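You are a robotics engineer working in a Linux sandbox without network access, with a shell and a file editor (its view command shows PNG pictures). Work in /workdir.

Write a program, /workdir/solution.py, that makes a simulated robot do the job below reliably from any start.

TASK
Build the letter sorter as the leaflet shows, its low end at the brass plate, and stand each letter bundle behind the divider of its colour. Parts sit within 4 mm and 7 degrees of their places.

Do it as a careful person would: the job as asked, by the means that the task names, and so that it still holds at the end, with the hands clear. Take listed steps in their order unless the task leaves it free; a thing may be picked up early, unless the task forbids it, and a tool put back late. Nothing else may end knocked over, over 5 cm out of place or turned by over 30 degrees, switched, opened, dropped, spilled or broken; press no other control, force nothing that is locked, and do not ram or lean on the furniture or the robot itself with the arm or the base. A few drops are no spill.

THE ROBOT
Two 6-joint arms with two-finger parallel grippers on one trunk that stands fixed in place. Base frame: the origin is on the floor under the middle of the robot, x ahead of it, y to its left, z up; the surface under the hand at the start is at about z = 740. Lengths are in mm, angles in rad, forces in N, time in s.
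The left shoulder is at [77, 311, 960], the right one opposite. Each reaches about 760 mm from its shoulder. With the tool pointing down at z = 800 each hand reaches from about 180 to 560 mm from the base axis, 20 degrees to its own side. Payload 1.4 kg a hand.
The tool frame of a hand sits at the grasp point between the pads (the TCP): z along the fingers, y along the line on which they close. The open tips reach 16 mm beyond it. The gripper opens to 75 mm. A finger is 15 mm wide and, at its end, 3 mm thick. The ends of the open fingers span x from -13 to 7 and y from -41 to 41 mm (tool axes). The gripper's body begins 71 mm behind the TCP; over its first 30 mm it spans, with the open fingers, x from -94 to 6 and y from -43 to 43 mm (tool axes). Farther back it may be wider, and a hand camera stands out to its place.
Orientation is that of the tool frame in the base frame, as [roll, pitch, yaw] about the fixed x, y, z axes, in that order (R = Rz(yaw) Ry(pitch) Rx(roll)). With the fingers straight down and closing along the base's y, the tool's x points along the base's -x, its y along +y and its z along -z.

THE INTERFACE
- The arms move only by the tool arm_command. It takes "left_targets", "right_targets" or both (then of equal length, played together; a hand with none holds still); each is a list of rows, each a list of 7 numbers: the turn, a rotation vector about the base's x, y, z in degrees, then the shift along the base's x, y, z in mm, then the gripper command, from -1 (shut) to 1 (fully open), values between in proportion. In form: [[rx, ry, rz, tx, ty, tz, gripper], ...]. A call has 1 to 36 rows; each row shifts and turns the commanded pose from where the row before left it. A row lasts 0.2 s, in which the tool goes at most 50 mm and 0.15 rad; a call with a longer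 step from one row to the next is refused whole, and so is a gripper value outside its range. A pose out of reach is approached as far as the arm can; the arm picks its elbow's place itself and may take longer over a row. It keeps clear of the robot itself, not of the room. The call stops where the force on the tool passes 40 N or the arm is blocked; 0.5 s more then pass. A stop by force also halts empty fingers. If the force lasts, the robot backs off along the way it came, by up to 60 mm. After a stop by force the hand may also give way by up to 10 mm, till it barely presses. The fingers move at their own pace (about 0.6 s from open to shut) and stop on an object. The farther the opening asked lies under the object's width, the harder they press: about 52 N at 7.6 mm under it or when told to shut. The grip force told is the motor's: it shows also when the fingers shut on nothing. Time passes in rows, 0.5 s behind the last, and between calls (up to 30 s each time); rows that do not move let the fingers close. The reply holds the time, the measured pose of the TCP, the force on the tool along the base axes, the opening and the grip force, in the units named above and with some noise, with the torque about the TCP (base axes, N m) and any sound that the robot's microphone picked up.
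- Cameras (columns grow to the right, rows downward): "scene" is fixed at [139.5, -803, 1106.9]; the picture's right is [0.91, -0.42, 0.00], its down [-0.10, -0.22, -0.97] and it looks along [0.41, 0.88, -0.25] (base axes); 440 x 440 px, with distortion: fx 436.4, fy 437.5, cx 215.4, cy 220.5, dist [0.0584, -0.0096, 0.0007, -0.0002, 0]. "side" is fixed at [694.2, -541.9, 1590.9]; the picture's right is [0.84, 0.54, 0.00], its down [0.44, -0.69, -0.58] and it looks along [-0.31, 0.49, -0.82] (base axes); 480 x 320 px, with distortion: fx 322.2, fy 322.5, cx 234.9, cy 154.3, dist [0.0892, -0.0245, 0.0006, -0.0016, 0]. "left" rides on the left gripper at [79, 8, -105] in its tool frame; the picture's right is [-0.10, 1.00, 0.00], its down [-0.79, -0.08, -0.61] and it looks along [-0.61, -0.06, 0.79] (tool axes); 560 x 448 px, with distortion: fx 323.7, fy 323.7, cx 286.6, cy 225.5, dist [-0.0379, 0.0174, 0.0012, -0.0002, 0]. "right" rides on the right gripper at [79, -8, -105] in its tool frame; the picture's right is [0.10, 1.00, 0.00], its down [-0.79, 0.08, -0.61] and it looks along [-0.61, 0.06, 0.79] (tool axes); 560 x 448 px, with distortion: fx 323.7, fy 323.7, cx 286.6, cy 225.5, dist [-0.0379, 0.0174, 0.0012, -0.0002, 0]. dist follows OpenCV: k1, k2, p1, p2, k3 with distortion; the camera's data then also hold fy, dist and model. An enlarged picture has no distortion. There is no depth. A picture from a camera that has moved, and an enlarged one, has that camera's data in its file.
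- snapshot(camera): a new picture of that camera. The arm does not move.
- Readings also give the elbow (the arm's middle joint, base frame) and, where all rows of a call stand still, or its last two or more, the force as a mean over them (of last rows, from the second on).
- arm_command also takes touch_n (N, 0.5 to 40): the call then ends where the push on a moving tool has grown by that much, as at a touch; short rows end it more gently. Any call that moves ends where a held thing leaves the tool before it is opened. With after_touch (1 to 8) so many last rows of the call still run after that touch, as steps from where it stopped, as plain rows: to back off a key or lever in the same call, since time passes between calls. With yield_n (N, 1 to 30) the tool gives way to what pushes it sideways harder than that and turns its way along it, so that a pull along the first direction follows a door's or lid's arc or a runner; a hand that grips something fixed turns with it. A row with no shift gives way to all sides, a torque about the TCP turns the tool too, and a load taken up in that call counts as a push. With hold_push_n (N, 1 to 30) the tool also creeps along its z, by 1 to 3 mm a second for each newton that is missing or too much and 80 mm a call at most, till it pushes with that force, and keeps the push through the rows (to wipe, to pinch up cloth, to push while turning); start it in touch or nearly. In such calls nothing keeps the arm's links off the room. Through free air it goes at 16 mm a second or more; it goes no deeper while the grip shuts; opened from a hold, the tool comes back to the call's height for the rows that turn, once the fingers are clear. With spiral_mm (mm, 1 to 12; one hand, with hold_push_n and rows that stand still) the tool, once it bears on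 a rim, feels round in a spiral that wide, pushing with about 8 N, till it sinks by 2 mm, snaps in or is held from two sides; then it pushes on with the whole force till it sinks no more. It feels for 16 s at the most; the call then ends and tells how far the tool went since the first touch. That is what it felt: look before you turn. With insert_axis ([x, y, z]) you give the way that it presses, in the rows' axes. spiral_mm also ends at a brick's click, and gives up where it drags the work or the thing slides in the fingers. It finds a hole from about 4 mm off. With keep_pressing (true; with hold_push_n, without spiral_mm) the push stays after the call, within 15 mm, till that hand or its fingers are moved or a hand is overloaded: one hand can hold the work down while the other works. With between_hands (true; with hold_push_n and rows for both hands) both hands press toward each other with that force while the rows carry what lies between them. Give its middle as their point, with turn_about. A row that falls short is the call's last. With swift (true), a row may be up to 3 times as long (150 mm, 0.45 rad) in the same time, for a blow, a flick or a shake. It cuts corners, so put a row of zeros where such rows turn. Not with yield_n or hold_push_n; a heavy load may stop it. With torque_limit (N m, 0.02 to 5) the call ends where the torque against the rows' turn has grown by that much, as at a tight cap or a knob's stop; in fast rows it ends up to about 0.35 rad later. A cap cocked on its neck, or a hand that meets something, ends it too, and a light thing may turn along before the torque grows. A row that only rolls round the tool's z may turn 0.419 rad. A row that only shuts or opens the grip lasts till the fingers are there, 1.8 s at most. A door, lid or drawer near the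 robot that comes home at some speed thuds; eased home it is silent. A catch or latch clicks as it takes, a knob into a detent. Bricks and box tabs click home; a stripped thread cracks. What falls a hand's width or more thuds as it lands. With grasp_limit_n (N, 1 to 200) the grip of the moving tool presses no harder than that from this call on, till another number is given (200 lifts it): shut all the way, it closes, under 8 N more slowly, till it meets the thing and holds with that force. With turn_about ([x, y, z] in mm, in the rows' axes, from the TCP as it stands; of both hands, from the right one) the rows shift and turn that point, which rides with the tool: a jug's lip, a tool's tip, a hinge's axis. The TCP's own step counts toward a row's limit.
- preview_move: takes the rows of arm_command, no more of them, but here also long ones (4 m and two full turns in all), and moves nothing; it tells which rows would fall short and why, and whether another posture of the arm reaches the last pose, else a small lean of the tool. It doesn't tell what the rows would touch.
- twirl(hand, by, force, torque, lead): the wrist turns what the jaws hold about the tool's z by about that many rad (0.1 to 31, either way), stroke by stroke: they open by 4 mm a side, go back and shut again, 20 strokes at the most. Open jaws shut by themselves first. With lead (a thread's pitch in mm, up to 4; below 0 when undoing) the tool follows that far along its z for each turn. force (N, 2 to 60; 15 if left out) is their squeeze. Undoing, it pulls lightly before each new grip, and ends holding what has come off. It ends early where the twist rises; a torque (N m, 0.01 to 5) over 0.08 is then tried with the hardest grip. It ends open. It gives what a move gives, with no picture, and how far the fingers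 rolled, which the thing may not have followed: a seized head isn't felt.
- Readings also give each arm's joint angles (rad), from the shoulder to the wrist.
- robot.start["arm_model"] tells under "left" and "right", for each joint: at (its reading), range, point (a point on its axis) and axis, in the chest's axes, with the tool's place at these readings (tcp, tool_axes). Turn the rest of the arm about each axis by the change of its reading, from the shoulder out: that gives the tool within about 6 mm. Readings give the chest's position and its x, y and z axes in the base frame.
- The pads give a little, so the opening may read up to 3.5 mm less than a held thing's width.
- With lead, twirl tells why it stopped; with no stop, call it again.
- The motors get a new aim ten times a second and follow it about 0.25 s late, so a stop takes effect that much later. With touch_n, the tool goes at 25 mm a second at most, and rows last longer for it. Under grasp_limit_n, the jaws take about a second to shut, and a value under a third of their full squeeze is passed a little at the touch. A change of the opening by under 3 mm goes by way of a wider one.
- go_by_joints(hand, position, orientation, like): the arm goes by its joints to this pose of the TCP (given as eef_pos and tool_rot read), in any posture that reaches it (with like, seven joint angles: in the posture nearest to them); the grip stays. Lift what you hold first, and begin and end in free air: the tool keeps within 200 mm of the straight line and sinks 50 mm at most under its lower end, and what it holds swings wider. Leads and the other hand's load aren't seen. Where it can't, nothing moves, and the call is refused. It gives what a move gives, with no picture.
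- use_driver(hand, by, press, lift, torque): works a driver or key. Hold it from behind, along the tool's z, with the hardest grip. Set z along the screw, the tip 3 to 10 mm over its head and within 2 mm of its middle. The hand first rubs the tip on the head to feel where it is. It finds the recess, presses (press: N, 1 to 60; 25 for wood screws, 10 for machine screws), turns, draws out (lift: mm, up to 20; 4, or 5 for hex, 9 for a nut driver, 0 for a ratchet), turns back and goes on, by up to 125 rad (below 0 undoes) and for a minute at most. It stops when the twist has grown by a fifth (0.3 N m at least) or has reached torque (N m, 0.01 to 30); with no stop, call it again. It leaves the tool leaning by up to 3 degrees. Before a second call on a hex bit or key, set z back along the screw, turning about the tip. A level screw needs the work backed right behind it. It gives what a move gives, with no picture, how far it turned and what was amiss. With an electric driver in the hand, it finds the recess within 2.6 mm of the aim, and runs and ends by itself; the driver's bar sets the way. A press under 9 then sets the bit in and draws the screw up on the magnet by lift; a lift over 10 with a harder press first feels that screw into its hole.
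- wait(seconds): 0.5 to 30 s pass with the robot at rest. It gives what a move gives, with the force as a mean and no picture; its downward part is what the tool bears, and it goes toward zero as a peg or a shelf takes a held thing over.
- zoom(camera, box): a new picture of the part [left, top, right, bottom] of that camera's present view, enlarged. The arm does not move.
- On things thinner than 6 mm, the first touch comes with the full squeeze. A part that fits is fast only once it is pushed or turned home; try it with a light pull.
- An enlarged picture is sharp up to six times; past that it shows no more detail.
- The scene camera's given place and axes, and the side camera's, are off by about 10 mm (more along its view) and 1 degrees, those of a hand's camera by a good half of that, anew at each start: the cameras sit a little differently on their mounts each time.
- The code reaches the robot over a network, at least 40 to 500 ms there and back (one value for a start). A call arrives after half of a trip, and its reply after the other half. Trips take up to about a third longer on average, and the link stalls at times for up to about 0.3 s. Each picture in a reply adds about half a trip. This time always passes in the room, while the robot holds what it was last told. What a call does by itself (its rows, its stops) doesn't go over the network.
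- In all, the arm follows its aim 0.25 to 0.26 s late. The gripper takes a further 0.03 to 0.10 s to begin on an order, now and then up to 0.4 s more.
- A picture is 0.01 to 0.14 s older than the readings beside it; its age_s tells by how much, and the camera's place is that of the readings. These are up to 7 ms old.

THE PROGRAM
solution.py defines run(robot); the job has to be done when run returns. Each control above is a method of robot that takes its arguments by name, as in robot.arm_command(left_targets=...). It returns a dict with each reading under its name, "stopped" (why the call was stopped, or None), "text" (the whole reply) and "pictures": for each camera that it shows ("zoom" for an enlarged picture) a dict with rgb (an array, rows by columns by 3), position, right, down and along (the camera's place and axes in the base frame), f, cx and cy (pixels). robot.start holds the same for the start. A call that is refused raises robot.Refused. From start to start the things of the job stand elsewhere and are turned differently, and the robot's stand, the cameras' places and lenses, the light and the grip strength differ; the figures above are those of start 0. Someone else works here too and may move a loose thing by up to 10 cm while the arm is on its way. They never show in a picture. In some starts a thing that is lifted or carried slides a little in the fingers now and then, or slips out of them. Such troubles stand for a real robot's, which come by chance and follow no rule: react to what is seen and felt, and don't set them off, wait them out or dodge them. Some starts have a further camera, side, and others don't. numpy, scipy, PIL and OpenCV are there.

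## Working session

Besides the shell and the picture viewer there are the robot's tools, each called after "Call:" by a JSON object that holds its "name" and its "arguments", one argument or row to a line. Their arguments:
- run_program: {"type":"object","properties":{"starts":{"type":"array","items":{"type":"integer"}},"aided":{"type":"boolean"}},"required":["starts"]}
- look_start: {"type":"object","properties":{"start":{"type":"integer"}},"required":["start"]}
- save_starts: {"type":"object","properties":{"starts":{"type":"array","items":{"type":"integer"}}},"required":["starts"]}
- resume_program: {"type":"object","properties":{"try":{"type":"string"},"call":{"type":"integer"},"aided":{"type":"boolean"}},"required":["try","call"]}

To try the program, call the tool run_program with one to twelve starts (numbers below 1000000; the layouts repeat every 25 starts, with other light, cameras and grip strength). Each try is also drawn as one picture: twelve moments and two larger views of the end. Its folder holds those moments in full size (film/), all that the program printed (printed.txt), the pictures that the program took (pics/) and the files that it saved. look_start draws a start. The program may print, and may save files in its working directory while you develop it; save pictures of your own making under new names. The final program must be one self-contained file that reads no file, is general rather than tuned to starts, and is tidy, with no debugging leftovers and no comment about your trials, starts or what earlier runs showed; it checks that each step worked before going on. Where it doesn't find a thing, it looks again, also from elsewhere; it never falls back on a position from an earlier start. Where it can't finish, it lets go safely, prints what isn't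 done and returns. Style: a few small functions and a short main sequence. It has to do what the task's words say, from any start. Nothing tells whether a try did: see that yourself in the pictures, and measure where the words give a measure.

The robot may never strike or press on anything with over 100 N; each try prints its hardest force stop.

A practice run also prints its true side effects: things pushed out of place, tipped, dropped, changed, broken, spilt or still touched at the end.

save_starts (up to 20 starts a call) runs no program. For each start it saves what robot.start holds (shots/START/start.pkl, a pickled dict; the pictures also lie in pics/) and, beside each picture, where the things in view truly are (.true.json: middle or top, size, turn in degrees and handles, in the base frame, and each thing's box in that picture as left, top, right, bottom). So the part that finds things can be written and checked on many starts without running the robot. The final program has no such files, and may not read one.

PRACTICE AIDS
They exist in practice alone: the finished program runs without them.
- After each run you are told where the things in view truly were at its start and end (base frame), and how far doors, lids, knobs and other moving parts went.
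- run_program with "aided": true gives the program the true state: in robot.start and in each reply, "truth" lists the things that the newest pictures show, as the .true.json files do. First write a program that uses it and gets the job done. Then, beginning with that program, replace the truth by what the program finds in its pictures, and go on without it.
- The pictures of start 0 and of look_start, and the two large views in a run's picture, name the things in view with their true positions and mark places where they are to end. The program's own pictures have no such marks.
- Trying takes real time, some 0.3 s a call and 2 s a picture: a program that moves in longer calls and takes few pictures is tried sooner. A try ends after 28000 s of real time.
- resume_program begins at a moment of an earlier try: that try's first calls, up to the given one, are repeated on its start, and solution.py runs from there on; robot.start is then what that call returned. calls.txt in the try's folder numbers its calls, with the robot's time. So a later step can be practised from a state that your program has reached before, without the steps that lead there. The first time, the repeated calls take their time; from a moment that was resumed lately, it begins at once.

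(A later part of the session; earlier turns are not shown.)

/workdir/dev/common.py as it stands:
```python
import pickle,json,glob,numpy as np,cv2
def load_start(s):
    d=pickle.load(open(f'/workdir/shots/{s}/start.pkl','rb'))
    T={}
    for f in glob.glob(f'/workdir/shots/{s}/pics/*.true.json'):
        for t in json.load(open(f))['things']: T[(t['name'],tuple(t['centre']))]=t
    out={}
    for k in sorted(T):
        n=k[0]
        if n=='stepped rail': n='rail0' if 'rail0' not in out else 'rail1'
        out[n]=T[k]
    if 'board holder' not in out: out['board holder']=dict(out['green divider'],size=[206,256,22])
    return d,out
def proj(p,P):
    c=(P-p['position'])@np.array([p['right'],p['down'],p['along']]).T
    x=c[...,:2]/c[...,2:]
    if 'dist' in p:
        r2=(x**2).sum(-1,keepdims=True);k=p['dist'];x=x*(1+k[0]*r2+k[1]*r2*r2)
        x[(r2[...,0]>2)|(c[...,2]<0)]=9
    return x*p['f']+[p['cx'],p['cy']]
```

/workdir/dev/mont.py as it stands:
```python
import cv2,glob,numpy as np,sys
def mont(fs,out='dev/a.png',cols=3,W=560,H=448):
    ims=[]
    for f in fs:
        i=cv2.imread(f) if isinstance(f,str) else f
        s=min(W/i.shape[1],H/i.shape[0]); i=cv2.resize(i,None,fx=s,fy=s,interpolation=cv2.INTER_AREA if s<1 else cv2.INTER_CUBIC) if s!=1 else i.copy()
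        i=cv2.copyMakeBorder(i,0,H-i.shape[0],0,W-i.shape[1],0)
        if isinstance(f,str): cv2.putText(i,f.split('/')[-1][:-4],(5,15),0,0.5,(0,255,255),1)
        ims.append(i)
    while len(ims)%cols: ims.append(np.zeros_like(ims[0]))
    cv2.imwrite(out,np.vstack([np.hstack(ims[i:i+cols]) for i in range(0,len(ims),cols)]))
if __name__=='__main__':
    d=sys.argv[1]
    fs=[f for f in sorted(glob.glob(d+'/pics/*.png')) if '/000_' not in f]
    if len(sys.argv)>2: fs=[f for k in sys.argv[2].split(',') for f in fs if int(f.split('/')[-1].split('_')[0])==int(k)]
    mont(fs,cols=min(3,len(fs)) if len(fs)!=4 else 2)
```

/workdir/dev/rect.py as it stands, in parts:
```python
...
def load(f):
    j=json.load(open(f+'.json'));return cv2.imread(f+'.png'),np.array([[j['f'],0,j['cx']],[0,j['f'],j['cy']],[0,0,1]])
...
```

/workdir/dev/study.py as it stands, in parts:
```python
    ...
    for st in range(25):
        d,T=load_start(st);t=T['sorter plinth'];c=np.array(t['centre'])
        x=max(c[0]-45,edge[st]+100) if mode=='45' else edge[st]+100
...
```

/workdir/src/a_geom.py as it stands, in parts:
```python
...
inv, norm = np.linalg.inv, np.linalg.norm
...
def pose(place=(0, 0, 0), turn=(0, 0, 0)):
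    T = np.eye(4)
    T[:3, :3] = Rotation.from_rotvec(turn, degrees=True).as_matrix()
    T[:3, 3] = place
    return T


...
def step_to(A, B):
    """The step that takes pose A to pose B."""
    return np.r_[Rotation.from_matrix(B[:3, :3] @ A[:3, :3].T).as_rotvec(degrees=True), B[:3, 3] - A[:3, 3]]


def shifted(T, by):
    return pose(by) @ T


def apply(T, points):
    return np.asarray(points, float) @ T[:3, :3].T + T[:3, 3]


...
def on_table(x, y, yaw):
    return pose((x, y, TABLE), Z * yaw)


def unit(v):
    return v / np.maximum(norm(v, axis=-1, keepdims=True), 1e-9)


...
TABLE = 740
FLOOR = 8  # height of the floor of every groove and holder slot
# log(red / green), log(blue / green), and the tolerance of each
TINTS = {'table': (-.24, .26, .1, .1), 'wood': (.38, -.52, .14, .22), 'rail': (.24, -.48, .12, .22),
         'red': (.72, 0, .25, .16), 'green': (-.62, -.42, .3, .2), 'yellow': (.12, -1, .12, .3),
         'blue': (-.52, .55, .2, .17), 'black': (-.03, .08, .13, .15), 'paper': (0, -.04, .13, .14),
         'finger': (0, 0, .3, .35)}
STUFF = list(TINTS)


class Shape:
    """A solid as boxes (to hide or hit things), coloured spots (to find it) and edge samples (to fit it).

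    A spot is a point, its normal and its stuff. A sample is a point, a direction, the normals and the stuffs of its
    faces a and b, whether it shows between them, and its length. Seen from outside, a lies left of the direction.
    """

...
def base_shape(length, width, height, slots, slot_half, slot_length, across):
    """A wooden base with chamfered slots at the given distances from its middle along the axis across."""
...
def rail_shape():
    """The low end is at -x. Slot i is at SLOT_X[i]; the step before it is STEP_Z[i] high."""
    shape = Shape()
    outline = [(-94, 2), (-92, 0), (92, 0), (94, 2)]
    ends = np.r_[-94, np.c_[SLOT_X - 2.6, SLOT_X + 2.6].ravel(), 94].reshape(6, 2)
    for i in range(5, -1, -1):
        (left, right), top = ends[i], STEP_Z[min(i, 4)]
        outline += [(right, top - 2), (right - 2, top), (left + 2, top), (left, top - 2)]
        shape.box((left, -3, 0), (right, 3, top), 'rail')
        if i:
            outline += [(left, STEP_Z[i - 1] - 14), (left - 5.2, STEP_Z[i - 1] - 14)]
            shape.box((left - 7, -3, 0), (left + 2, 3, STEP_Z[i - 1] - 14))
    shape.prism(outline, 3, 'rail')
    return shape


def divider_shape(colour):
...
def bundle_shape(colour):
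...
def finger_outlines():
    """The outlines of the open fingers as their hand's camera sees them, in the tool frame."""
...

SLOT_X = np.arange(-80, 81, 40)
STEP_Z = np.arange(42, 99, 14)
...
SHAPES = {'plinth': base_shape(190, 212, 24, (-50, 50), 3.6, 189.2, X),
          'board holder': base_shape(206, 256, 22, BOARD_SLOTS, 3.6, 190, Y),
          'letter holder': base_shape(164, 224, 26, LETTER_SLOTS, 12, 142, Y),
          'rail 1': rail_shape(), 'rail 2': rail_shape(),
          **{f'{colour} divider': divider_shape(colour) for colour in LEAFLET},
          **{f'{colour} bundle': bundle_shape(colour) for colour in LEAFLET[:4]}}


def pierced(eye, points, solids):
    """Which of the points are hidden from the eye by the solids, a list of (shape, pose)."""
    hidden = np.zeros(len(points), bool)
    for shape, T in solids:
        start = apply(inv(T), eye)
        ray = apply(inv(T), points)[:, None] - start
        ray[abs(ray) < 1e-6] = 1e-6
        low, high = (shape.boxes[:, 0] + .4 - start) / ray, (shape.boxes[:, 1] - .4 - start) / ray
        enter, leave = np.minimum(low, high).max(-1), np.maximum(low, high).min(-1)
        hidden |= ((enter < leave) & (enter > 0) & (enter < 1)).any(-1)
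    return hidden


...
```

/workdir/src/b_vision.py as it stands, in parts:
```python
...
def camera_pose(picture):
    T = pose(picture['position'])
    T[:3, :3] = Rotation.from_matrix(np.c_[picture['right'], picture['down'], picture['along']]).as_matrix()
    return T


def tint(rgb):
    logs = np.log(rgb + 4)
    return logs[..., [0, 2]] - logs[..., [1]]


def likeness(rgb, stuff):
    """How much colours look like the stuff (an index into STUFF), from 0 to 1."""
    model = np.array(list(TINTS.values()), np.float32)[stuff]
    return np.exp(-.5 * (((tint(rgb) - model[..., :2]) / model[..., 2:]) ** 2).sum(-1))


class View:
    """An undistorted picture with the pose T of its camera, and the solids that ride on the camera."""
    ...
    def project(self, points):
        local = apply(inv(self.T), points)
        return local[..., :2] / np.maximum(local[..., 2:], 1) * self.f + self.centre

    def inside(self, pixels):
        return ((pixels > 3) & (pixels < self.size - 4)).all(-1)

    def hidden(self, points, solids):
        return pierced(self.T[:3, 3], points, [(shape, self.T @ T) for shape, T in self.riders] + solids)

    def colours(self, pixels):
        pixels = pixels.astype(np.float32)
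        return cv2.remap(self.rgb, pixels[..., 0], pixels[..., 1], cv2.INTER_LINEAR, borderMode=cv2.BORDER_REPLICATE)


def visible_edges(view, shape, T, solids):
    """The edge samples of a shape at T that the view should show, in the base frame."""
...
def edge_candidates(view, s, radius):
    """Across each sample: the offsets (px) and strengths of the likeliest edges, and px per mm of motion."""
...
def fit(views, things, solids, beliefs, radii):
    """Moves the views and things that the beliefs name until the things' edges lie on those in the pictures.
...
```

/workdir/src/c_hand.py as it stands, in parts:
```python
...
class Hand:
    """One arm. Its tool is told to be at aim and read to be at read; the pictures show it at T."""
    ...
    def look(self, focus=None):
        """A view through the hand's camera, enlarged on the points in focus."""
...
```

View /workdir/dev/a.png

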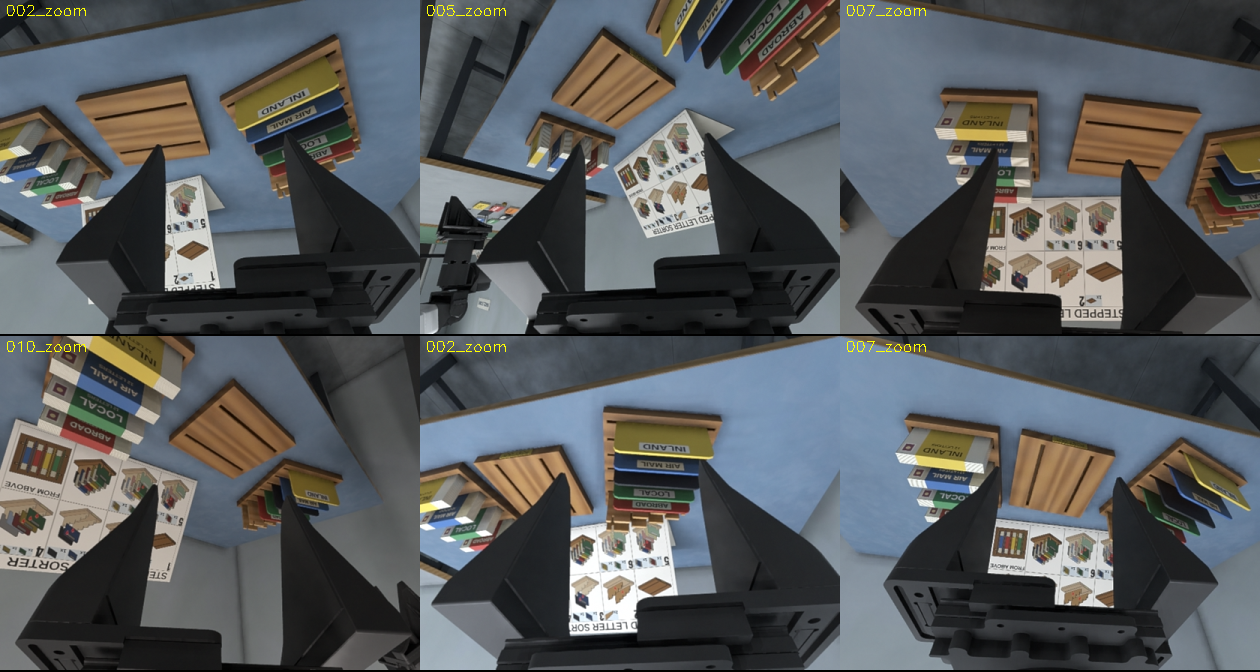

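```bash
cd /workdir; cat > src/d_scene.py <<'EOF'


# ---------------------------------------------------------------- finding the things

LOOSE_VIEW = (3, 3, 3, 14, 14, 14)  # spreads of beliefs: degrees about, then mm along, a thing's own x, y and z
PLAY = (1.5, .2, .3, 3, .7, .3)
WHOLE_TABLE = [(x, y) for x in (400, 550) for y in range(-375, 376, 150)]


class Thing:
    """A base, or a part that stands in a base at the pose seat and belongs at the pose place on the plinth."""

    def __init__(self, name, shape, base=None, seat=np.eye(4), place=None):
        self.name, self.shape, self.base, self.seat, self.place = name, shape, base, seat, place
        self.T = on_table(5000, 0, 0) @ seat
        low, high = shape.boxes[:, 0].min(0), shape.boxes[:, 1].max(0)
        self.size, self.corners = high - low, low + (high - low) * np.indices((2, 2, 2)).reshape(3, -1).T
        self.dragged = np.zeros(3)


def solids_of(things):
    return [(thing.shape, thing.T) for thing in things]


class Scene:
    def __init__(self):
        self.plinth = Thing('plinth', base_shape(190, 212, 24, (-50, 50), 3.6, 189.2, X))
        boards = Thing('board holder', base_shape(206, 256, 22, BOARD_SLOTS, 3.6, 190, Y))
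        letters = Thing('letter holder', base_shape(164, 224, 26, LETTER_SLOTS, 12, 142, Y))
        self.bases, self.parts, self.front = [boards, letters, self.plinth], [], None
        for slot, side in ((6, -1), (5, 1)):
            seat, place = pose((0, BOARD_SLOTS[slot], FLOOR)), pose((50 * side, 0, FLOOR), 90 * Z)
            self.parts.append(Thing('rail', rail_shape(), boards, seat, place))
        for colour in DIVIDER_ORDER:
            i, seat = LEAFLET.index(colour), pose((0, BOARD_SLOTS[BOARD_KIT.index(colour)], FLOOR))
            place = pose((0, SLOT_X[i], FLOOR + STEP_Z[i] - 26))
            self.parts.append(Thing(f'{colour} divider', divider_shape(colour), boards, seat, place))
        for colour in BUNDLE_ORDER:
            i, seat = LEAFLET.index(colour), pose((0, LETTER_SLOTS[LETTER_KIT.index(colour)], FLOOR))
            place = pose((0, SLOT_X[i] + 20, FLOOR + STEP_Z[i + 1]))
            self.parts.append(Thing(f'{colour} bundle', bundle_shape(colour), letters, seat, place))
        self.things = self.bases + self.parts

    def group(self, base):
        return [base] + [part for part in self.parts if part.base is base]

    def move(self, base, T):
        change = T @ inv(base.T)
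        for thing in self.group(base):
            thing.T = change @ thing.T

    def headroom(self):
        """A height at which nothing is in the way."""
        return 30 + max(apply(thing.T, thing.corners)[:, 2].max() for thing in self.things
                        if thing.base or thing in self.bases)


def calibrate(hand):
    """Finds how the camera sits on the hand from the outline of its fingers, and its cast from the table's colour."""
    view = hand.look()
    rgb = view.colours(view.project(np.mgrid[360:700:8, -500:500:8, TABLE:TABLE + 1][..., 0].T)).reshape(-1, 3)
    for _ in range(6):
        weight = likeness(rgb * hand.balance, STUFF.index('table')) ** .5
        hand.balance = TABLE_COLOUR / np.average(rgb, axis=0, weights=weight)
    view.T, view.rgb, view.riders = hand.given_mount, view.rgb * np.float32(hand.balance), []
    fingers = Thing('fingers', hand.shape)
    fingers.shape, fingers.T = finger_outlines(), np.eye(4)
    share, _ = fit([view], [fingers], [], [(view, view.T, (.6, .6, .6, 6, 6, 9), None)], (60, 12, 4))[fingers]
    hand.mount = view.T
    return share > .7


def lock(view, scene, base, others=()):
    """Fits the view to a base and its parts, and returns the share of their edges that it shows."""
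    group, solids = scene.group(base), scene.things + list(others)
    beliefs = [(view, view.T, LOOSE_VIEW, None)]
    fit([view], group, solids, beliefs, (40, 10))
    beliefs += [(part, base.T @ part.seat, PLAY, None) for part in group[1:]]
    shares, counts = np.transpose(list(fit([view], group, solids, beliefs, (4, 4)).values()))
    return shares @ counts / (counts.sum() + 10)


def likely_poses(view, scene, base, centres, yaws):
    """The poses of a base around the centres at which its colours and those of its parts best match the view."""
    small = cv2.resize(view.rgb, None, fx=.25, fy=.25, interpolation=cv2.INTER_AREA)
    maps = np.stack([likeness(small, stuff) for stuff in range(len(STUFF))])
    rows, columns = np.indices(small.shape[:2]).reshape(2, -1) * 4 + 1.5
    rays = np.c_[(np.c_[columns, rows] - view.centre) / view.f, np.ones(len(rows))]
    maps[:, view.hidden(apply(view.T, 500 * rays), []).reshape(small.shape[:2])] = .25
    maps[:, [0, -1]] = maps[:, :, [0, -1]] = .25
    eye, grid = view.T[:3, 3], np.mgrid[-72:73:12, -72:73:12, :1].reshape(3, -1).T
    taken = np.array([other.T[:3, 3] for other in scene.bases if other is not base])
    found, group = [], scene.group(base)
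    for centre in centres:
        for yaw in yaws:
            T = on_table(*centre, yaw)
            solids = [(thing.shape, T @ thing.seat) for thing in group]
            spots = np.concatenate([np.c_[apply(at, shape.spots[:, :3]), shape.spots[:, 3:6] @ at[:3, :3].T,
                                          shape.spots[:, 6]] for shape, at in solids])
            weight = (spots[:, 3:6] * unit(eye - spots[:, :3])).sum(1)
            seen = weight > .15
            seen[seen] = ~pierced(eye, spots[seen, :3], solids)
            pixels = np.clip(view.project(spots[seen, :3] + grid[:, None]), 0, view.size - 1).astype(int) // 4
            score = maps[spots[seen, 6].astype(int), pixels[..., 1], pixels[..., 0]] @ weight[seen] / weight[seen].sum()
            score *= norm(T[:3, 3] + grid[:, None] - taken, axis=-1).min(1) > 160
            found.append((score.max(), shifted(T, grid[score.argmax()])))
    return [T for _, T in sorted(found, key=lambda item: -item[0])]
EOF
python3 - <<'EOF'
s=open('/workdir/src/a_geom.py').read()
a=s.index("SLOT_X = np.arange");b=s.index("def pierced")
s=s[:a]+s[b:]
s=s.replace('''STUFF = list(TINTS)
''','''STUFF = list(TINTS)
TABLE_COLOUR = 130 * np.exp([TINTS['table'][0], 0, TINTS['table'][1]])
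SLOT_X, STEP_Z = np.arange(-80, 81, 40), np.arange(42, 99, 14)  # a rail's slots, and the height of the step before each
BAND = 40  # half the width of a bundle's coloured band
BOARD_SLOTS, BOARD_KIT = np.arange(-3, 4) * 36.8, ['yellow', 'blue', 'black', 'green', 'red']  # the rails follow
LETTER_SLOTS, LETTER_KIT = np.arange(-1.5, 2) * 58, ['yellow', 'blue', 'green', 'red']
LEAFLET = ['green', 'yellow', 'red', 'blue', 'black']  # the dividers, from the low end up
DIVIDER_ORDER, BUNDLE_ORDER = ['black', 'blue', 'red', 'green', 'yellow'], ['red', 'blue', 'green', 'yellow']
''')
s=s.replace('''    """The low end is at -x. Slot i is at SLOT_X[i]; the step before it is STEP_Z[i] high."""''','''    """A rail with its low end at -x."""''')
open('/workdir/src/a_geom.py','w').write(s)
EOF
cat > dev/vt.py <<'EOF'
import sys,time,os; sys.path.insert(0,'/workdir/dev')
from common import load_start,json,glob,pickle
from mont import mont
for f in sorted(glob.glob('/workdir/src/[a-z]_*.py')): exec(compile(open(f).read() if 'a_geom' in f else open(f).read(),f,'exec'))
np.set_printoptions(precision=2,suppress=True,linewidth=160,legacy='1.25')
def load_pic(f):
    p=json.load(open(f.replace('.png','.json')));p['rgb']=cv2.imread(f)[...,::-1]
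    return p
def true_poses(s):
    d,T=load_start(s%25)
    return [on_table(*T[n]['centre'][:2],T[n]['yaw']) for n in ('board holder','letter holder','sorter plinth')]
def overlay(view,things,solids,k=2):
    im=cv2.resize(np.clip(view.rgb[...,::-1],0,255).astype(np.uint8),None,fx=k,fy=k,interpolation=cv2.INTER_CUBIC)
    for t in things:
        s=visible_edges(view,t.shape,t.T,[(o.shape,o.T) for o in solids])
        if not len(s): continue
        off,st,g,w=edge_candidates(view,s,4)
        ok=((abs(off)<1.3)&(st>.15)).any(1)
        for u,o in zip((view.project(s[:,:3])+.5)*k-.5,ok): cv2.circle(im,tuple(np.round(u*4).astype(int)),4,(0,255,0) if o else (255,0,255),-1,8,2)
    return im
class Still:
    def __init__(s,st,f=None): s.start,_=load_start(st%25);s.f=f
    def zoom(s,camera,box): return dict(pictures=dict(zoom=load_pic(s.f)))
EOF
cat > dev/t5.py <<'EOF'
from vt import *
for st in map(int,sys.argv[1:]):
    fs=sorted(glob.glob(f'runs/009_start{st}/pics/*zoom.png'));r=Still(st);TP=true_poses(st)
    sc=Scene()
    for hn,f,bs in (('left',fs[0],(0,)),('right',fs[2],(1,2))):
        r.f=f;h=Hand(r,hn);ok=calibrate(h)
        print(st,hn,ok,h.balance,step_to(h.given_mount,h.mount))
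        for bi in bs:
            b=sc.bases[bi];v=h.look();T0=v.T;t=time.time()
            C=likely_poses(v,sc,b,WHOLE_TABLE,range(0,360 if bi<2 else 180,8));t1=time.time()-t
            res=[]
            for T in C[:4]:
                sc.move(b,T);v.T=T0;q=lock(v,sc,b);res.append((q,T,v.T))
                d=step_to(TP[bi],T0@inv(v.T)@T)
                print('   ',b.name,'coarse',step_to(TP[bi],T)[2:5],'q %.2f'%q,'fit',d)
            q,T,v.T=max(res,key=lambda r:r[0]);sc.move(b,T);print('    t',round(t1,1),round(time.time()-t-t1,1))
EOF
python3 dev/t5.py 0 3
```

```text
0 left True [0.98 0.97 1.02] [ 0.3  -0.4   0.04 -3.03  6.72 15.1 ]
    board holder coarse [4. 5. 8.] q 0.59 fit [ 0.3  -0.54  1.81  3.77  8.5   2.53]
    board holder coarse [12. -7. 20.] q 0.60 fit [ 0.69 -0.53  2.14  3.67  8.73  2.67]
    board holder coarse [-4.  5. -4.] q 0.60 fit [-0.11 -0.62  1.47  3.89  8.25  2.45]
    board holder coarse [ 108.  -61. -280.] q 0.07 fit [  -3.74   -0.39  109.86  -18.45 -301.55   14.87]
    t 7.5 3.0
0 right True [0.91 1.03 1.17] [ 0.14  0.04 -0.46  2.19  2.74 -5.81]
    letter holder coarse [-179.  -51.   29.] q 0.34 fit [  -0.22   -0.46 -177.66  -49.66   28.41   -6.65]
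    letter holder coarse [  5. -51.  29.] q 0.55 fit [ 0.14 -0.4   2.98  4.05 13.4  -4.96]
    letter holder coarse [-171.  -51.   29.] q 0.34 fit [   0.82    2.26 -175.59  -48.61   30.36   -6.97]
    letter holder coarse [ -3. -21.  17.] q 0.56 fit [-0.68  0.28  1.91  3.38 12.08 -5.32]
    t 4.9 1.8
    plinth coarse [-82. -26.  23.] q 0.19 fit [ -0.51  -3.28 -88.51  -4.77 -40.07  -1.05]
    plinth coarse [-74. -38.  11.] q 0.06 fit [ -2.2    5.18 -84.74 -67.72 -38.06 -15.51]
    plinth coarse [ -2. -14.  11.] q 0.36 fit [ 0.05  0.39  2.05 -9.41 13.11 -4.8 ]
    plinth coarse [-2. -8. 11.] q 0.37 fit [ 0.04  0.48  2.09 -9.45 13.1  -4.79]
    t 1.9 1.7
3 left True [1.14 1.24 1.41] [ 0.02 -0.35  0.23  0.66 -3.41 -3.69]
    board holder coarse [ 3. -9.  4.] q 0.66 fit [ 0.82  1.36 -0.86 -3.6   1.17 -5.87]
    board holder coarse [-5. -9.  4.] q 0.67 fit [ 0.5   1.12 -1.18 -3.43  1.   -5.78]
    board holder coarse [ 3. -9. 10.] q 0.66 fit [ 0.78  1.35 -0.89 -3.59  1.16 -5.88]
    board holder coarse [ 11. -21.  10.] q 0.67 fit [ 1.12  1.46 -0.6  -3.76  1.33 -5.78]
    t 7.8 3.0
3 right True [1.14 1.3  1.5 ] [ 0.09 -0.26 -0.24  4.2  -3.66  5.72]
    letter holder coarse [ 2. 18. 13.] q 0.66 fit [ 1.06 -2.03  0.47 12.84 13.89  6.78]
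    letter holder coarse [10.  6. 25.] q 0.68 fit [ 1.34 -2.19  0.77 12.84 13.98  7.  ]
    letter holder coarse [-6.  6. 13.] q 0.67 fit [ 0.69 -2.15  0.08 13.   13.72  6.76]
    letter holder coarse [ -6. -36.  13.] q 0.67 fit [ 0.7  -2.54  0.1  13.2  13.77  7.1 ]
    t 4.8 2.1
    plinth coarse [178.   4.  20.] q 0.49 fit [   3.94    0.01 -179.58   11.08   20.09    7.41]
    plinth coarse [178.   4.   2.] q 0.47 fit [   2.77    1.39 -178.94    8.14   15.81   10.83]
    plinth coarse [-174.   10.   20.] q 0.45 fit [   2.4     2.51 -178.29    8.53   16.01   10.15]
    plinth coarse [-166.    4.    8.] q 0.23 fit [ -11.78    9.86 -170.86    5.68   31.58  -15.77]
    t 1.9 1.7
```

```bash
cd /workdir; rm -f dev/a.png; cat > dev/t6.py <<'EOF'
from vt import *
out=[]
for st,k,bi in ((0,2,2),(0,2,1),(0,0,0),(3,3,2)):
    fs=sorted(glob.glob(f'runs/009_start{st}/pics/*zoom.png'));r=Still(st);TP=true_poses(st)
    sc=Scene()
    for b,T in zip(sc.bases,TP): sc.move(b,T)
    r.f=fs[k//2*2];h=Hand(r,'left' if k<2 else 'right');calibrate(h);r.f=fs[k]
    v=h.look();b=sc.bases[bi];print(lock(v,sc,b))
    im=overlay(v,sc.group(b),sc.things,3);u=(v.project(apply(b.T,(0,0,40)))*3).astype(int)
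    out.append(im[max(0,u[1]-224):u[1]+224,max(0,u[0]-280):u[0]+280])
mont(out,cols=2)
EOF
python3 dev/t6.py
```

```text
0.3859512188366651
0.5652802381166072
0.591353378776259
0.48480552570216245
```

View /workdir/dev/a.png

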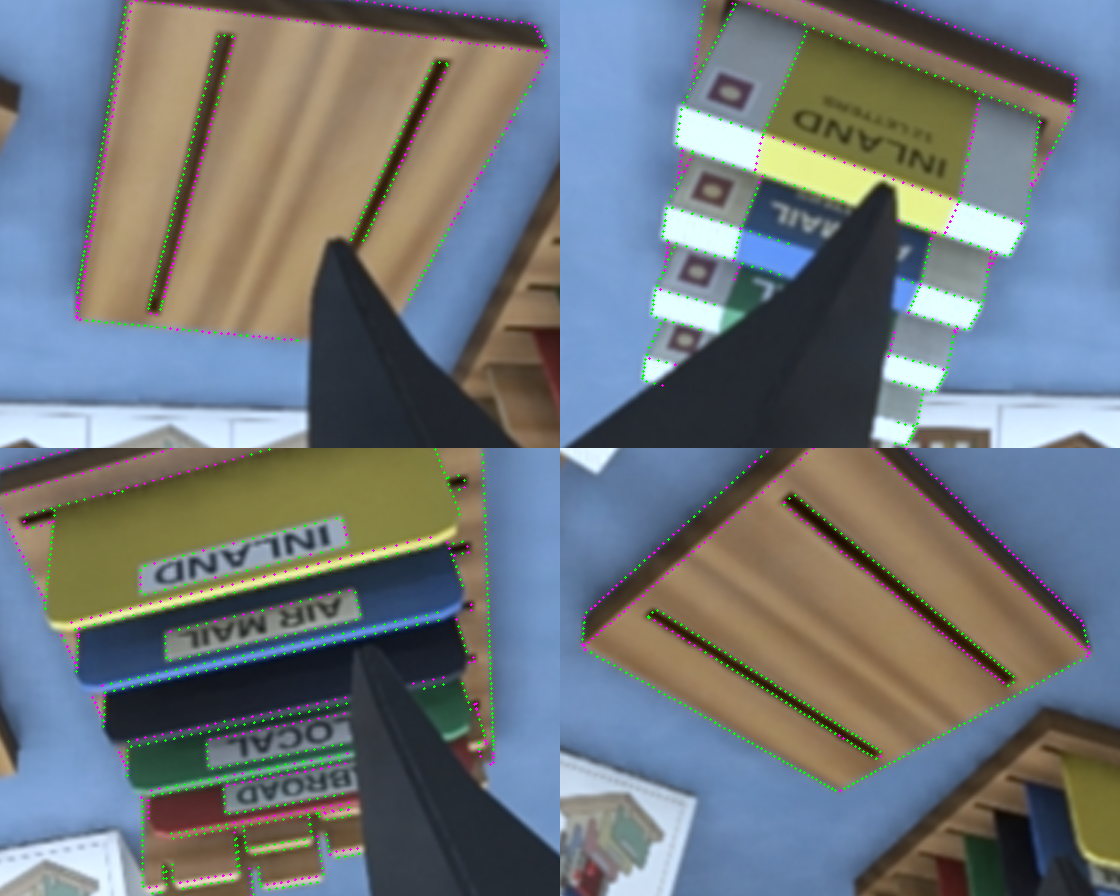

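```bash
cd /workdir; rm -f dev/a.png; cat > dev/t7.py <<'EOF'
from vt import *
rows=[];store=[]
for st in range(12):
    fs=sorted(glob.glob(f'runs/009_start{st}/pics/*zoom.png'));r=Still(st);TP=true_poses(st)
    for k in range(4):
        r.f=fs[k//2*2];h=Hand(r,'left' if k<2 else 'right');calibrate(h);r.f=fs[k]
        for bi in (k//2,2):
            sc=Scene()
            for b,T in zip(sc.bases,TP): sc.move(b,T)
            v=h.look();T0=v.T;b=sc.bases[bi];q=lock(v,sc,b)
            store.append((st,k,bi,q,T0,v.T,h.mount,h.balance))
            for t in sc.group(b):
                S=t.shape.spots;P=apply(t.T,S[:,:3]);N=S[:,3:6]@t.T[:3,:3].T
                ok=((N*unit(v.T[:3,3]-P)).sum(1)>.3)&v.inside(v.project(P));ok[ok]=~v.hidden(P[ok],solids_of(sc.things))
                if ok.any(): rows.append(np.c_[v.colours(v.project(P[ok])[None])[0],S[ok,6],N[ok,2],np.zeros(ok.sum())])
                s=visible_edges(v,t.shape,t.T,solids_of(sc.things))
                if not len(s): continue
                px=v.project(s[:,:3]);al=unit(v.project(s[:,:3]+s[:,3:6])-px);ac=al[:,::-1]*(1,-1)
                for face,sg in ((0,1),(1,-1)):
                    ok=s[:,16+face]>0
                    if ok.any(): rows.append(np.c_[v.colours((px+2*sg*ac)[ok][None])[0],s[ok,12+face],s[ok,8+3*face],np.ones(ok.sum())])
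R=np.concatenate(rows);np.save('dev/cols.npy',R);pickle.dump(store,open('dev/store.pkl','wb'))
print(np.array([s[3] for s in store]).reshape(12,8))
ims=[]
for i,n in enumerate(STUFF[:9]):
    im=np.zeros((300,300,3),np.uint8)
    for (e,up),c in (((1,1),(0,120,0)),((1,0),(0,0,140)),((0,1),(0,255,0)),((0,0),(80,80,255))):
        Q=R[(R[:,3]==i)&(R[:,5]==e)&((R[:,4]>.5)==up)];t=tint(Q[:,:3])
        if len(t): print(n,'edge' if e else 'spot','up' if up else 'side',len(t),np.median(t,0),(np.percentile(t,84,0)-np.percentile(t,16,0))/2,np.percentile(Q[:,1],[5,50,95]))
        for u in t[np.random.permutation(len(t))[:1500]]:
            x,y=int(150+u[0]*100),int(120-u[1]*100)
            if 0<=x<300 and 0<=y<300: im[y,x]=c
    m=TINTS[n];cv2.ellipse(im,(int(150+m[0]*100),int(120-m[1]*100)),(int(m[2]*200),int(m[3]*200)),0,0,360,(255,255,255));cv2.putText(im,n,(5,15),0,.5,(255,255,255));ims.append(im)
mont(ims,cols=3,W=300,H=300)
EOF
python3 dev/t7.py
```

```text
[[0.59 0.41 0.69 0.32 0.57 0.39 0.72 0.39]
 [0.47 0.33 0.82 0.38 0.74 0.58 0.41 0.59]
 [0.57 0.2  0.67 0.12 0.64 0.57 0.89 0.46]
 [0.67 0.34 0.78 0.34 0.66 0.46 0.88 0.48]
 [0.57 0.63 0.63 0.2  0.64 0.49 0.89 0.39]
 [0.52 0.53 0.66 0.11 0.64 0.45 0.89 0.48]
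 [0.53 0.34 0.55 0.16 0.56 0.36 0.85 0.56]
 [0.7  0.4  0.81 0.32 0.68 0.37 0.86 0.54]
 [0.59 0.35 0.43 0.43 0.65 0.4  0.87 0.57]
 [0.54 0.29 0.73 0.16 0.64 0.67 0.85 0.56]
 [0.47 0.42 0.8  0.28 0.73 0.33 0.83 0.47]
 [0.54 0.45 0.76 0.27 0.68 0.35 0.83 0.43]]
table spot up 3987 [-0.23  0.26] [0.03 0.02] [ 71.17 120.09 144.01]
wood edge up 23525 [ 0.17 -0.22] [0.03 0.06] [ 38.08 123.88 153.24]
wood edge side 19438 [ 0.16 -0.22] [0.09 0.16] [ 28.42  74.85 145.6 ]
wood spot up 6577 [ 0.18 -0.26] [0.03 0.04] [ 49.25 130.47 155.85]
wood spot side 950 [ 0.15 -0.19] [0.05 0.08] [ 32.22  58.33 142.67]
rail edge up 3098 [ 0.09 -0.17] [0.07 0.1 ] [ 66.16 159.82 204.28]
rail edge side 5269 [ 0.2  -0.27] [0.07 0.13] [ 46.14  74.78 142.67]
rail spot side 540 [ 0.23 -0.31] [0.06 0.09] [ 45.98  67.11 114.62]
red edge up 2290 [0.55 0.04] [0.05 0.06] [ 65.22  92.23 120.91]
red edge side 3029 [ 0.6  -0.08] [0.22 0.09] [26.34 41.66 87.57]
red spot up 67 [0.62 0.06] [0.02 0.01] [ 94.59 104.57 119.42]
red spot side 407 [ 0.41 -0.12] [0.37 0.11] [ 23.89  39.22 107.18]
green edge up 2344 [-0.47 -0.18] [0.06 0.02] [107.88 156.43 192.64]
green edge side 3145 [-0.49 -0.25] [0.14 0.08] [31.67 60.54 91.36]
green spot up 70 [-0.52 -0.2 ] [0.01 0.02] [162.99 177.97 200.43]
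green spot side 448 [-0.47 -0.22] [0.1  0.13] [30.52 53.79 79.08]
yellow edge up 2152 [-0.01 -0.47] [0.03 0.07] [189.54 228.77 255.58]
yellow edge side 3179 [ 0.02 -0.58] [0.02 0.13] [ 66.51  98.21 134.23]
yellow spot up 70 [ 0.01 -0.58] [0.03 0.05] [216.49 233.67 261.19]
yellow spot side 707 [ 0.03 -0.62] [0.02 0.06] [ 69.39  93.65 125.46]
blue edge up 2307 [-0.37  0.46] [0.03 0.02] [104.38 137.14 159.39]
blue edge side 3016 [-0.29  0.37] [0.13 0.14] [32.79 53.61 79.86]
blue spot up 72 [-0.41  0.48] [0.01 0.01] [132.41 144.05 161.46]
blue spot side 549 [-0.21  0.24] [0.11 0.17] [ 26.87  46.16 101.14]
black edge up 1438 [-0.14  0.16] [0.03 0.03] [58.62 71.32 91.78]
black edge side 1376 [-0.08  0.19] [0.12 0.13] [18.49 25.47 65.22]
black spot side 452 [-0.07  0.21] [0.09 0.08] [13.2  21.01 39.71]
paper edge up 3784 [-0.09  0.07] [0.02 0.03] [204.61 253.9  283.02]
paper edge side 9157 [-0.08  0.03] [0.04 0.07] [ 62.02 110.66 160.13]
paper spot up 267 [-0.09  0.06] [0.02 0.03] [237.92 259.27 285.89]
paper spot side 1126 [-0.07  0.04] [0.04 0.06] [ 75.99 109.85 152.09]
```

View /workdir/dev/a.png

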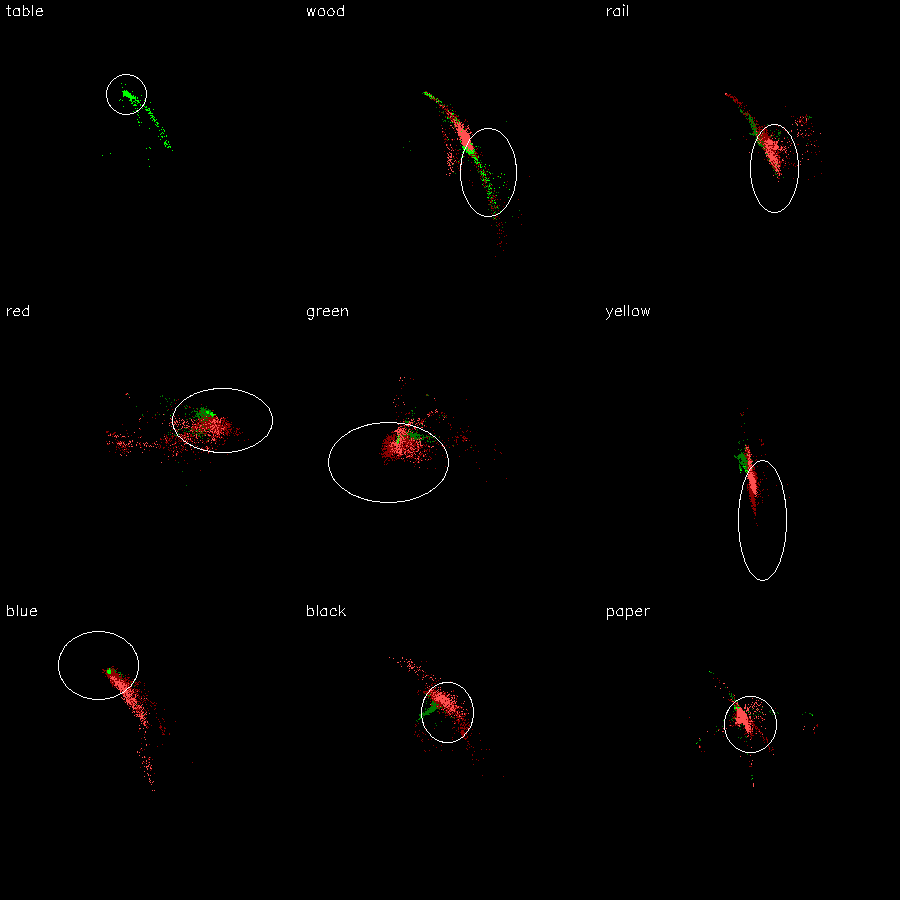

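```bash
cd /workdir; cat > dev/t8.py <<'EOF'
from vt import *
store=pickle.load(open('dev/store.pkl','rb'))
for st,k,bi,q,T0,T,mount,bal in store:
    if bi!=2 or k not in(1,2): continue
    fs=sorted(glob.glob(f'runs/009_start{st}/pics/*zoom.png'));v=View(load_pic(fs[k]),T);TP=true_poses(st)
    w=v.colours(v.project(apply(TP[2],np.mgrid[-35:36:5,-60:60:5,24:25][...,0].T))).reshape(-1,3)
    t=v.colours(v.project(np.mgrid[TP[2][0,3]-175:TP[2][0,3]-160:5,-100:100:5,740:741][...,0].T)).reshape(-1,3)
    print(st,k,np.median(w,0),np.median(t,0),np.median(tint(w),0),np.median(tint(t),0),np.median(tint(w),0)-np.median(tint(t),0),bal)
EOF
python3 dev/t8.py; python3 - <<'EOF'
import sys; sys.path.insert(0,'/workdir/dev')
from vt import *
for st in (0,4,12,13,16,18):
    d,_=load_start(st);p=d['pictures']['right'];v=View(p,camera_pose(p));TP=true_poses(st)
    w=v.colours(v.project(apply(TP[2],np.mgrid[-35:36:5,-60:60:5,24:25][...,0].T))).reshape(-1,3)
    t=v.colours(v.project(np.mgrid[TP[2][0,3]-165:TP[2][0,3]-150:5,-100:100:5,740:741][...,0].T)).reshape(-1,3)
    print(st,np.median(w,0),np.median(t,0),np.median(tint(w),0),np.median(tint(t),0),np.median(tint(w),0)-np.median(tint(t),0))
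EOF
```

```text
0 1 [156.99 134.32 100.32] [104.83 135.55 167.72] [ 0.15 -0.29] [-0.25  0.21] [ 0.4 -0.5] [0.98 0.97 1.02]
0 2 [184.12 138.85  93.85] [120.48 139.12 162.34] [ 0.27 -0.39] [-0.14  0.15] [ 0.41 -0.53] [0.91 1.03 1.17]
1 1 [143.06 111.72  76.97] [ 96.18 117.42 138.86] [ 0.24 -0.36] [-0.19  0.17] [ 0.43 -0.53] [1.21 1.28 1.44]
1 2 [117.19  86.35  56.74] [ 89.94 107.02 126.23] [ 0.26 -0.38] [-0.16  0.16] [ 0.43 -0.54] [1.17 1.26 1.4 ]
2 1 [150.69 115.66  81.54] [124.51 148.64 176.36] [ 0.25 -0.33] [-0.17  0.17] [ 0.42 -0.5 ] [0.96 1.04 1.14]
2 2 [160.67 123.66  85.27] [113.86 137.1  163.85] [ 0.25 -0.36] [-0.17  0.17] [ 0.43 -0.54] [1.05 1.11 1.21]
3 1 [145.48 111.    77.  ] [ 98.39 116.82 137.59] [ 0.26 -0.36] [-0.16  0.16] [ 0.42 -0.52] [1.14 1.24 1.41]
3 2 [139.81  99.89  64.2 ] [ 91.66 102.82 117.62] [ 0.32 -0.43] [-0.11  0.13] [ 0.44 -0.56] [1.14 1.3  1.5 ]
4 1 [124.39 111.65  79.37] [ 86.88 102.32 117.47] [ 0.25 -0.37] [-0.16  0.14] [ 0.41 -0.5 ] [1.28 1.38 1.57]
4 2 [167.5  116.96  72.31] [115.28 125.58 136.33] [ 0.35 -0.47] [-0.08  0.08] [ 0.43 -0.55] [0.98 1.16 1.4 ]
5 1 [167.85 128.69  94.81] [69.18 70.55 72.1 ] [ 0.28 -0.35] [-0.02  0.02] [ 0.3  -0.38] [0.9  1.03 1.2 ]
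5 2 [158.35 110.42  71.66] [ 97.88 104.29 114.79] [ 0.35 -0.42] [-0.04  0.09] [ 0.39 -0.51] [1.02 1.2  1.39]
6 1 [183.25 133.23  85.86] [55.63 55.85 55.4 ] [ 0.31 -0.42] [-0.02  0.  ] [ 0.33 -0.43] [0.8  0.95 1.17]
6 2 [186.08 135.97  87.97] [59.55 52.6  43.54] [ 0.31 -0.42] [ 0.12 -0.18] [ 0.19 -0.24] [0.87 1.02 1.21]
7 1 [172.31 120.76  77.5 ] [116.05 125.53 140.1 ] [ 0.35 -0.42] [-0.08  0.11] [ 0.42 -0.53] [1.05 1.24 1.47]
7 2 [134.45  98.07  65.12] [ 94.16 109.62 128.06] [ 0.3 -0.4] [-0.14  0.15] [ 0.44 -0.55] [1.23 1.37 1.54]
8 1 [180.52 125.59  82.22] [120.33 129.17 145.4 ] [ 0.35 -0.41] [-0.07  0.11] [ 0.42 -0.52] [0.92 1.09 1.27]
8 2 [134.01  94.63  60.42] [ 87.68  98.28 111.83] [ 0.33 -0.43] [-0.11  0.12] [ 0.44 -0.55] [1.2  1.38 1.6 ]
9 1 [141.55 112.49  80.34] [111.17 131.05 148.06] [ 0.23 -0.33] [-0.16  0.12] [ 0.39 -0.45] [1.13 1.21 1.38]
9 2 [141.89 109.1   71.99] [ 90.22 110.04 128.05] [ 0.25 -0.4 ] [-0.19  0.15] [ 0.44 -0.55] [1.17 1.25 1.43]
10 1 [146.72 114.55  76.59] [110.71 129.94 142.89] [ 0.25 -0.39] [-0.16  0.1 ] [ 0.4  -0.48] [1.08 1.16 1.37]
10 2 [141.55 106.12  69.15] [ 93.85 110.85 126.55] [ 0.27 -0.42] [-0.16  0.13] [ 0.43 -0.55] [1.06 1.16 1.34]
11 1 [181.84 140.04  93.17] [125.45 145.57 164.18] [ 0.25 -0.39] [-0.15  0.12] [ 0.4  -0.51] [0.95 1.04 1.2 ]
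11 2 [169.74 125.01  79.26] [123.46 141.07 155.58] [ 0.29 -0.45] [-0.13  0.1 ] [ 0.42 -0.55] [0.93 1.06 1.26]
0 [181.51 135.25  91.02] [121.41 139.52 161.44] [ 0.27 -0.37] [-0.13  0.14] [ 0.4  -0.52]
4 [160.39 112.13  69.19] [105.16 114.45 123.25] [ 0.35 -0.46] [-0.08  0.08] [ 0.42 -0.54]
12 [135.51 102.76  68.91] [49.8  49.41 43.57] [ 0.24 -0.38] [ 0.01 -0.07] [ 0.24 -0.32]
13 [174.17 128.76  85.95] [113.9  129.39 147.7 ] [ 0.29 -0.4 ] [-0.12  0.13] [ 0.41 -0.53]
16 [165.02 116.39  73.67] [106.75 117.14 131.94] [ 0.33 -0.43] [-0.09  0.11] [ 0.42 -0.55]
18 [136.01  97.44  63.4 ] [ 90.75 100.85 112.51] [ 0.31 -0.41] [-0.1   0.11] [ 0.41 -0.52]
```

```bash
cd /workdir; python3 - <<'EOF'
s=open('/workdir/src/a_geom.py').read()
a=s.index("TINTS = {");b=s.index("STUFF = list")
s=s[:a]+'''TINTS = {'table': (-.14, .15, .06, .06), 'wood': (.26, -.33, .09, .14), 'rail': (.25, -.34, .11, .15),
         'red': (.66, -.13, .2, .14), 'green': (-.39, -.33, .15, .12), 'yellow': (.11, -.68, .08, .19),
         'blue': (-.24, .29, .13, .14), 'black': (0, .08, .13, .13), 'paper': (.01, -.07, .09, .1),
         'finger': (0, 0, .3, .35)}
'''+s[b:]
open('/workdir/src/a_geom.py','w').write(s)
EOF
python3 dev/t7.py | head -24; python3 dev/t5.py 0 3 5
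```

```text
[[0.89 0.7  0.87 0.82 0.87 0.78 0.94 0.79]
 [0.72 0.7  0.9  0.59 0.93 0.72 0.94 0.77]
 [0.85 0.7  0.82 0.81 0.87 0.84 0.92 0.73]
 [0.91 0.7  0.92 0.77 0.82 0.67 0.94 0.77]
 [0.76 0.67 0.78 0.57 0.84 0.81 0.91 0.73]
 [0.78 0.65 0.8  0.74 0.84 0.59 0.91 0.66]
 [0.81 0.74 0.77 0.7  0.92 0.79 0.9  0.68]
 [0.89 0.71 0.87 0.72 0.87 0.7  0.93 0.67]
 [0.78 0.7  0.88 0.75 0.85 0.73 0.91 0.76]
 [0.79 0.66 0.83 0.72 0.76 0.63 0.88 0.67]
 [0.7  0.87 0.85 0.74 0.91 0.67 0.91 0.83]
 [0.73 0.65 0.88 0.74 0.92 0.72 0.91 0.69]]
table spot up 4014 [-0.12  0.14] [0.01 0.01] [ 92.62 117.39 134.9 ]
wood edge up 23806 [ 0.28 -0.33] [0.02 0.05] [ 85.07 118.39 141.85]
wood edge side 19451 [ 0.26 -0.31] [0.15 0.26] [ 25.48  48.14 122.78]
wood spot up 6614 [ 0.29 -0.38] [0.03 0.04] [ 38.8  123.52 145.82]
wood spot side 939 [ 0.22 -0.25] [0.06 0.09] [ 29.1   42.19 108.  ]
rail edge up 3101 [ 0.19 -0.26] [0.04 0.08] [111.75 161.87 195.33]
rail edge side 5394 [ 0.31 -0.39] [0.07 0.13] [ 43.49  71.88 134.81]
rail spot side 558 [ 0.34 -0.42] [0.05 0.09] [43.95 63.78 94.56]
red edge up 2287 [ 0.66 -0.07] [0.04 0.06] [ 62.56  87.14 112.  ]
red edge side 3032 [ 0.71 -0.19] [0.2  0.09] [25.29 39.48 73.16]
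red spot up 67 [ 0.72 -0.05] [0.02 0.01] [ 90.72  99.61 111.23]
red spot side 414 [ 0.53 -0.22] [0.36 0.1 ] [ 22.59  35.69 103.69]
0 left True [1.04 0.93 0.86] [ 0.32 -0.39  0.05 -3.05  6.78 15.13]
    board holder coarse [4. 5. 8.] q 0.89 fit [ 0.15 -1.01  1.66  3.87  8.16  2.96]
    board holder coarse [  44.  -31. -268.] q 0.07 fit [  -5.09    2.1    48.28  -14.24 -275.15   29.43]
    board holder coarse [-4.  5. -4.] q 0.89 fit [-0.01 -1.08  1.55  3.94  8.07  3.01]
    board holder coarse [ 172.    5. -256.] q 0.20 fit [   2.57    2.25  174.89   28.4  -289.66  -51.94]
    t 7.6 3.1
0 right True [0.96 0.97 0.97] [ 0.15  0.03 -0.44  2.23  2.78 -5.84]
    letter holder coarse [-3.  3.  5.] q 0.87 fit [-0.38  0.08  2.29  3.4  12.42 -5.39]
    letter holder coarse [ 5.  3. 17.] q 0.88 fit [ 0.1  -0.09  2.79  3.63 13.16 -5.37]
    letter holder coarse [-51. -87. 263.] q 0.23 fit [  3.04   1.64 -66.88 -56.25 248.02 -29.17]
    letter holder coarse [-11.  -9.  -1.] q 0.88 fit [-0.91  0.15  1.79  3.27 11.63 -5.29]
    t 4.9 2.4
    plinth coarse [ -2. -14.  11.] q 0.78 fit [ 0.63  0.41  2.54 -9.31 13.53 -5.33]
    plinth coarse [-2. -8. 11.] q 0.78 fit [ 0.63  0.42  2.55 -9.3  13.53 -5.35]
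    plinth coarse [-90. -26.  23.] q 0.44 fit [ -0.74  -1.03 -88.04   2.15  29.46 -45.95]
    plinth coarse [-10. -26.  -1.] q 0.78 fit [ 0.41  0.34  2.39 -9.3  13.46 -5.27]
    t 1.9 1.7
3 left True [1.21 1.17 1.16] [ 0.07 -0.46  0.27  0.8  -3.24 -3.51]
    board holder coarse [ 3. -9.  4.] q 0.91 fit [ 0.79  0.79 -1.05 -2.47  0.66 -5.3 ]
    board holder coarse [-125.  -51. -290.] q 0.14 fit [  -7.62   -6.52 -116.2   -25.65 -306.67  -20.9 ]
    board holder coarse [-165.  -39. -296.] q 0.08 fit [   6.58   -3.26 -163.7     2.8  -282.56   32.43]
    board holder coarse [-5. -9.  4.] q 0.91 fit [ 0.66  0.66 -1.14 -2.37  0.61 -5.24]
    t 7.8 3.2
3 right True [1.22 1.25 1.28] [ 0.08 -0.31 -0.23  4.27 -3.66  5.75]
    letter holder coarse [ 2. 18. 13.] q 0.82 fit [ 1.16 -2.75  0.53 13.98 13.77  6.59]
    letter holder coarse [10.  6. 25.] q 0.81 fit [ 1.33 -2.92  0.65 14.1  13.83  6.79]
    letter holder coarse [-6. 18. 13.] q 0.82 fit [ 0.91 -2.75  0.34 14.06 13.59  6.47]
    letter holder coarse [178.  18.  13.] q 0.58 fit [   4.22    1.55 -179.54   13.88   13.67    6.58]
    t 4.8 2.2
    plinth coarse [178.  10.  20.] q 0.67 fit [   4.27    0.29 -179.31   11.29   20.08    7.53]
    plinth coarse [-174.    4.   20.] q 0.66 fit [   3.3     2.06 -178.54    9.28   16.8     9.85]
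    plinth coarse [-94.  22.   2.] q 0.42 fit [  0.98  -0.65 -89.13  40.07  18.15 -24.88]
    plinth coarse [-6.  4. 20.] q 0.67 fit [ 0.   -2.77  0.49 11.16 19.99  7.75]
    t 1.8 1.7
5 left True [0.95 0.97 0.99] [-0.69 -0.02  0.48 -0.35  2.75 -7.36]
    board holder coarse [  0. -12.  15.] q 0.78 fit [ 2.55  1.18 -0.95 -4.26 17.65 -8.2 ]
    board holder coarse [-120.  -42. -249.] q 0.07 fit [   3.12    3.14 -118.09  -28.24 -210.9    -0.33]
    board holder coarse [  48.  -54. -261.] q 0.05 fit [   2.14   -1.28   46.86  -60.17 -256.71   -7.01]
    board holder coarse [-128.  -42. -261.] q 0.11 fit [   5.99    0.81 -129.57  -11.24 -247.51   27.02]
    t 7.6 3.2
5 right True [1.09 1.16 1.2 ] [-0.11  0.52 -0.19  1.67 -0.19  2.18]
    letter holder coarse [ -2.  25. -13.] q 0.84 fit [ -3.46  -1.29   1.27  13.93 -16.17  11.26]
    letter holder coarse [  6.  13. -13.] q 0.83 fit [ -3.05  -1.53   1.56  13.88 -15.87  11.85]
    letter holder coarse [-178.   13.  -13.] q 0.58 fit [   1.94   -5.02 -178.47   13.73  -15.95   11.38]
    letter holder coarse [ -74. -101.  191.] q 0.06 fit [  2.04  -3.2  -76.05 -59.05 172.4    8.99]
    t 4.5 1.9
    plinth coarse [178.   1. -18.] q 0.59 fit [  -2.21   -1.93 -178.07   20.17  -15.45   -8.74]
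    plinth coarse [-174.    1.  -18.] q 0.59 fit [  -2.26   -1.6  -177.97   20.17  -15.39   -8.79]
    plinth coarse [-86.   1.  -6.] q 0.27 fit [ -1.52  -2.65 -88.53  -0.09  -3.52  17.62]
    plinth coarse [ 98.   1. -18.] q 0.30 fit [  0.01   1.2   92.06  31.59  -3.04 -52.77]
    t 1.9 1.7
```

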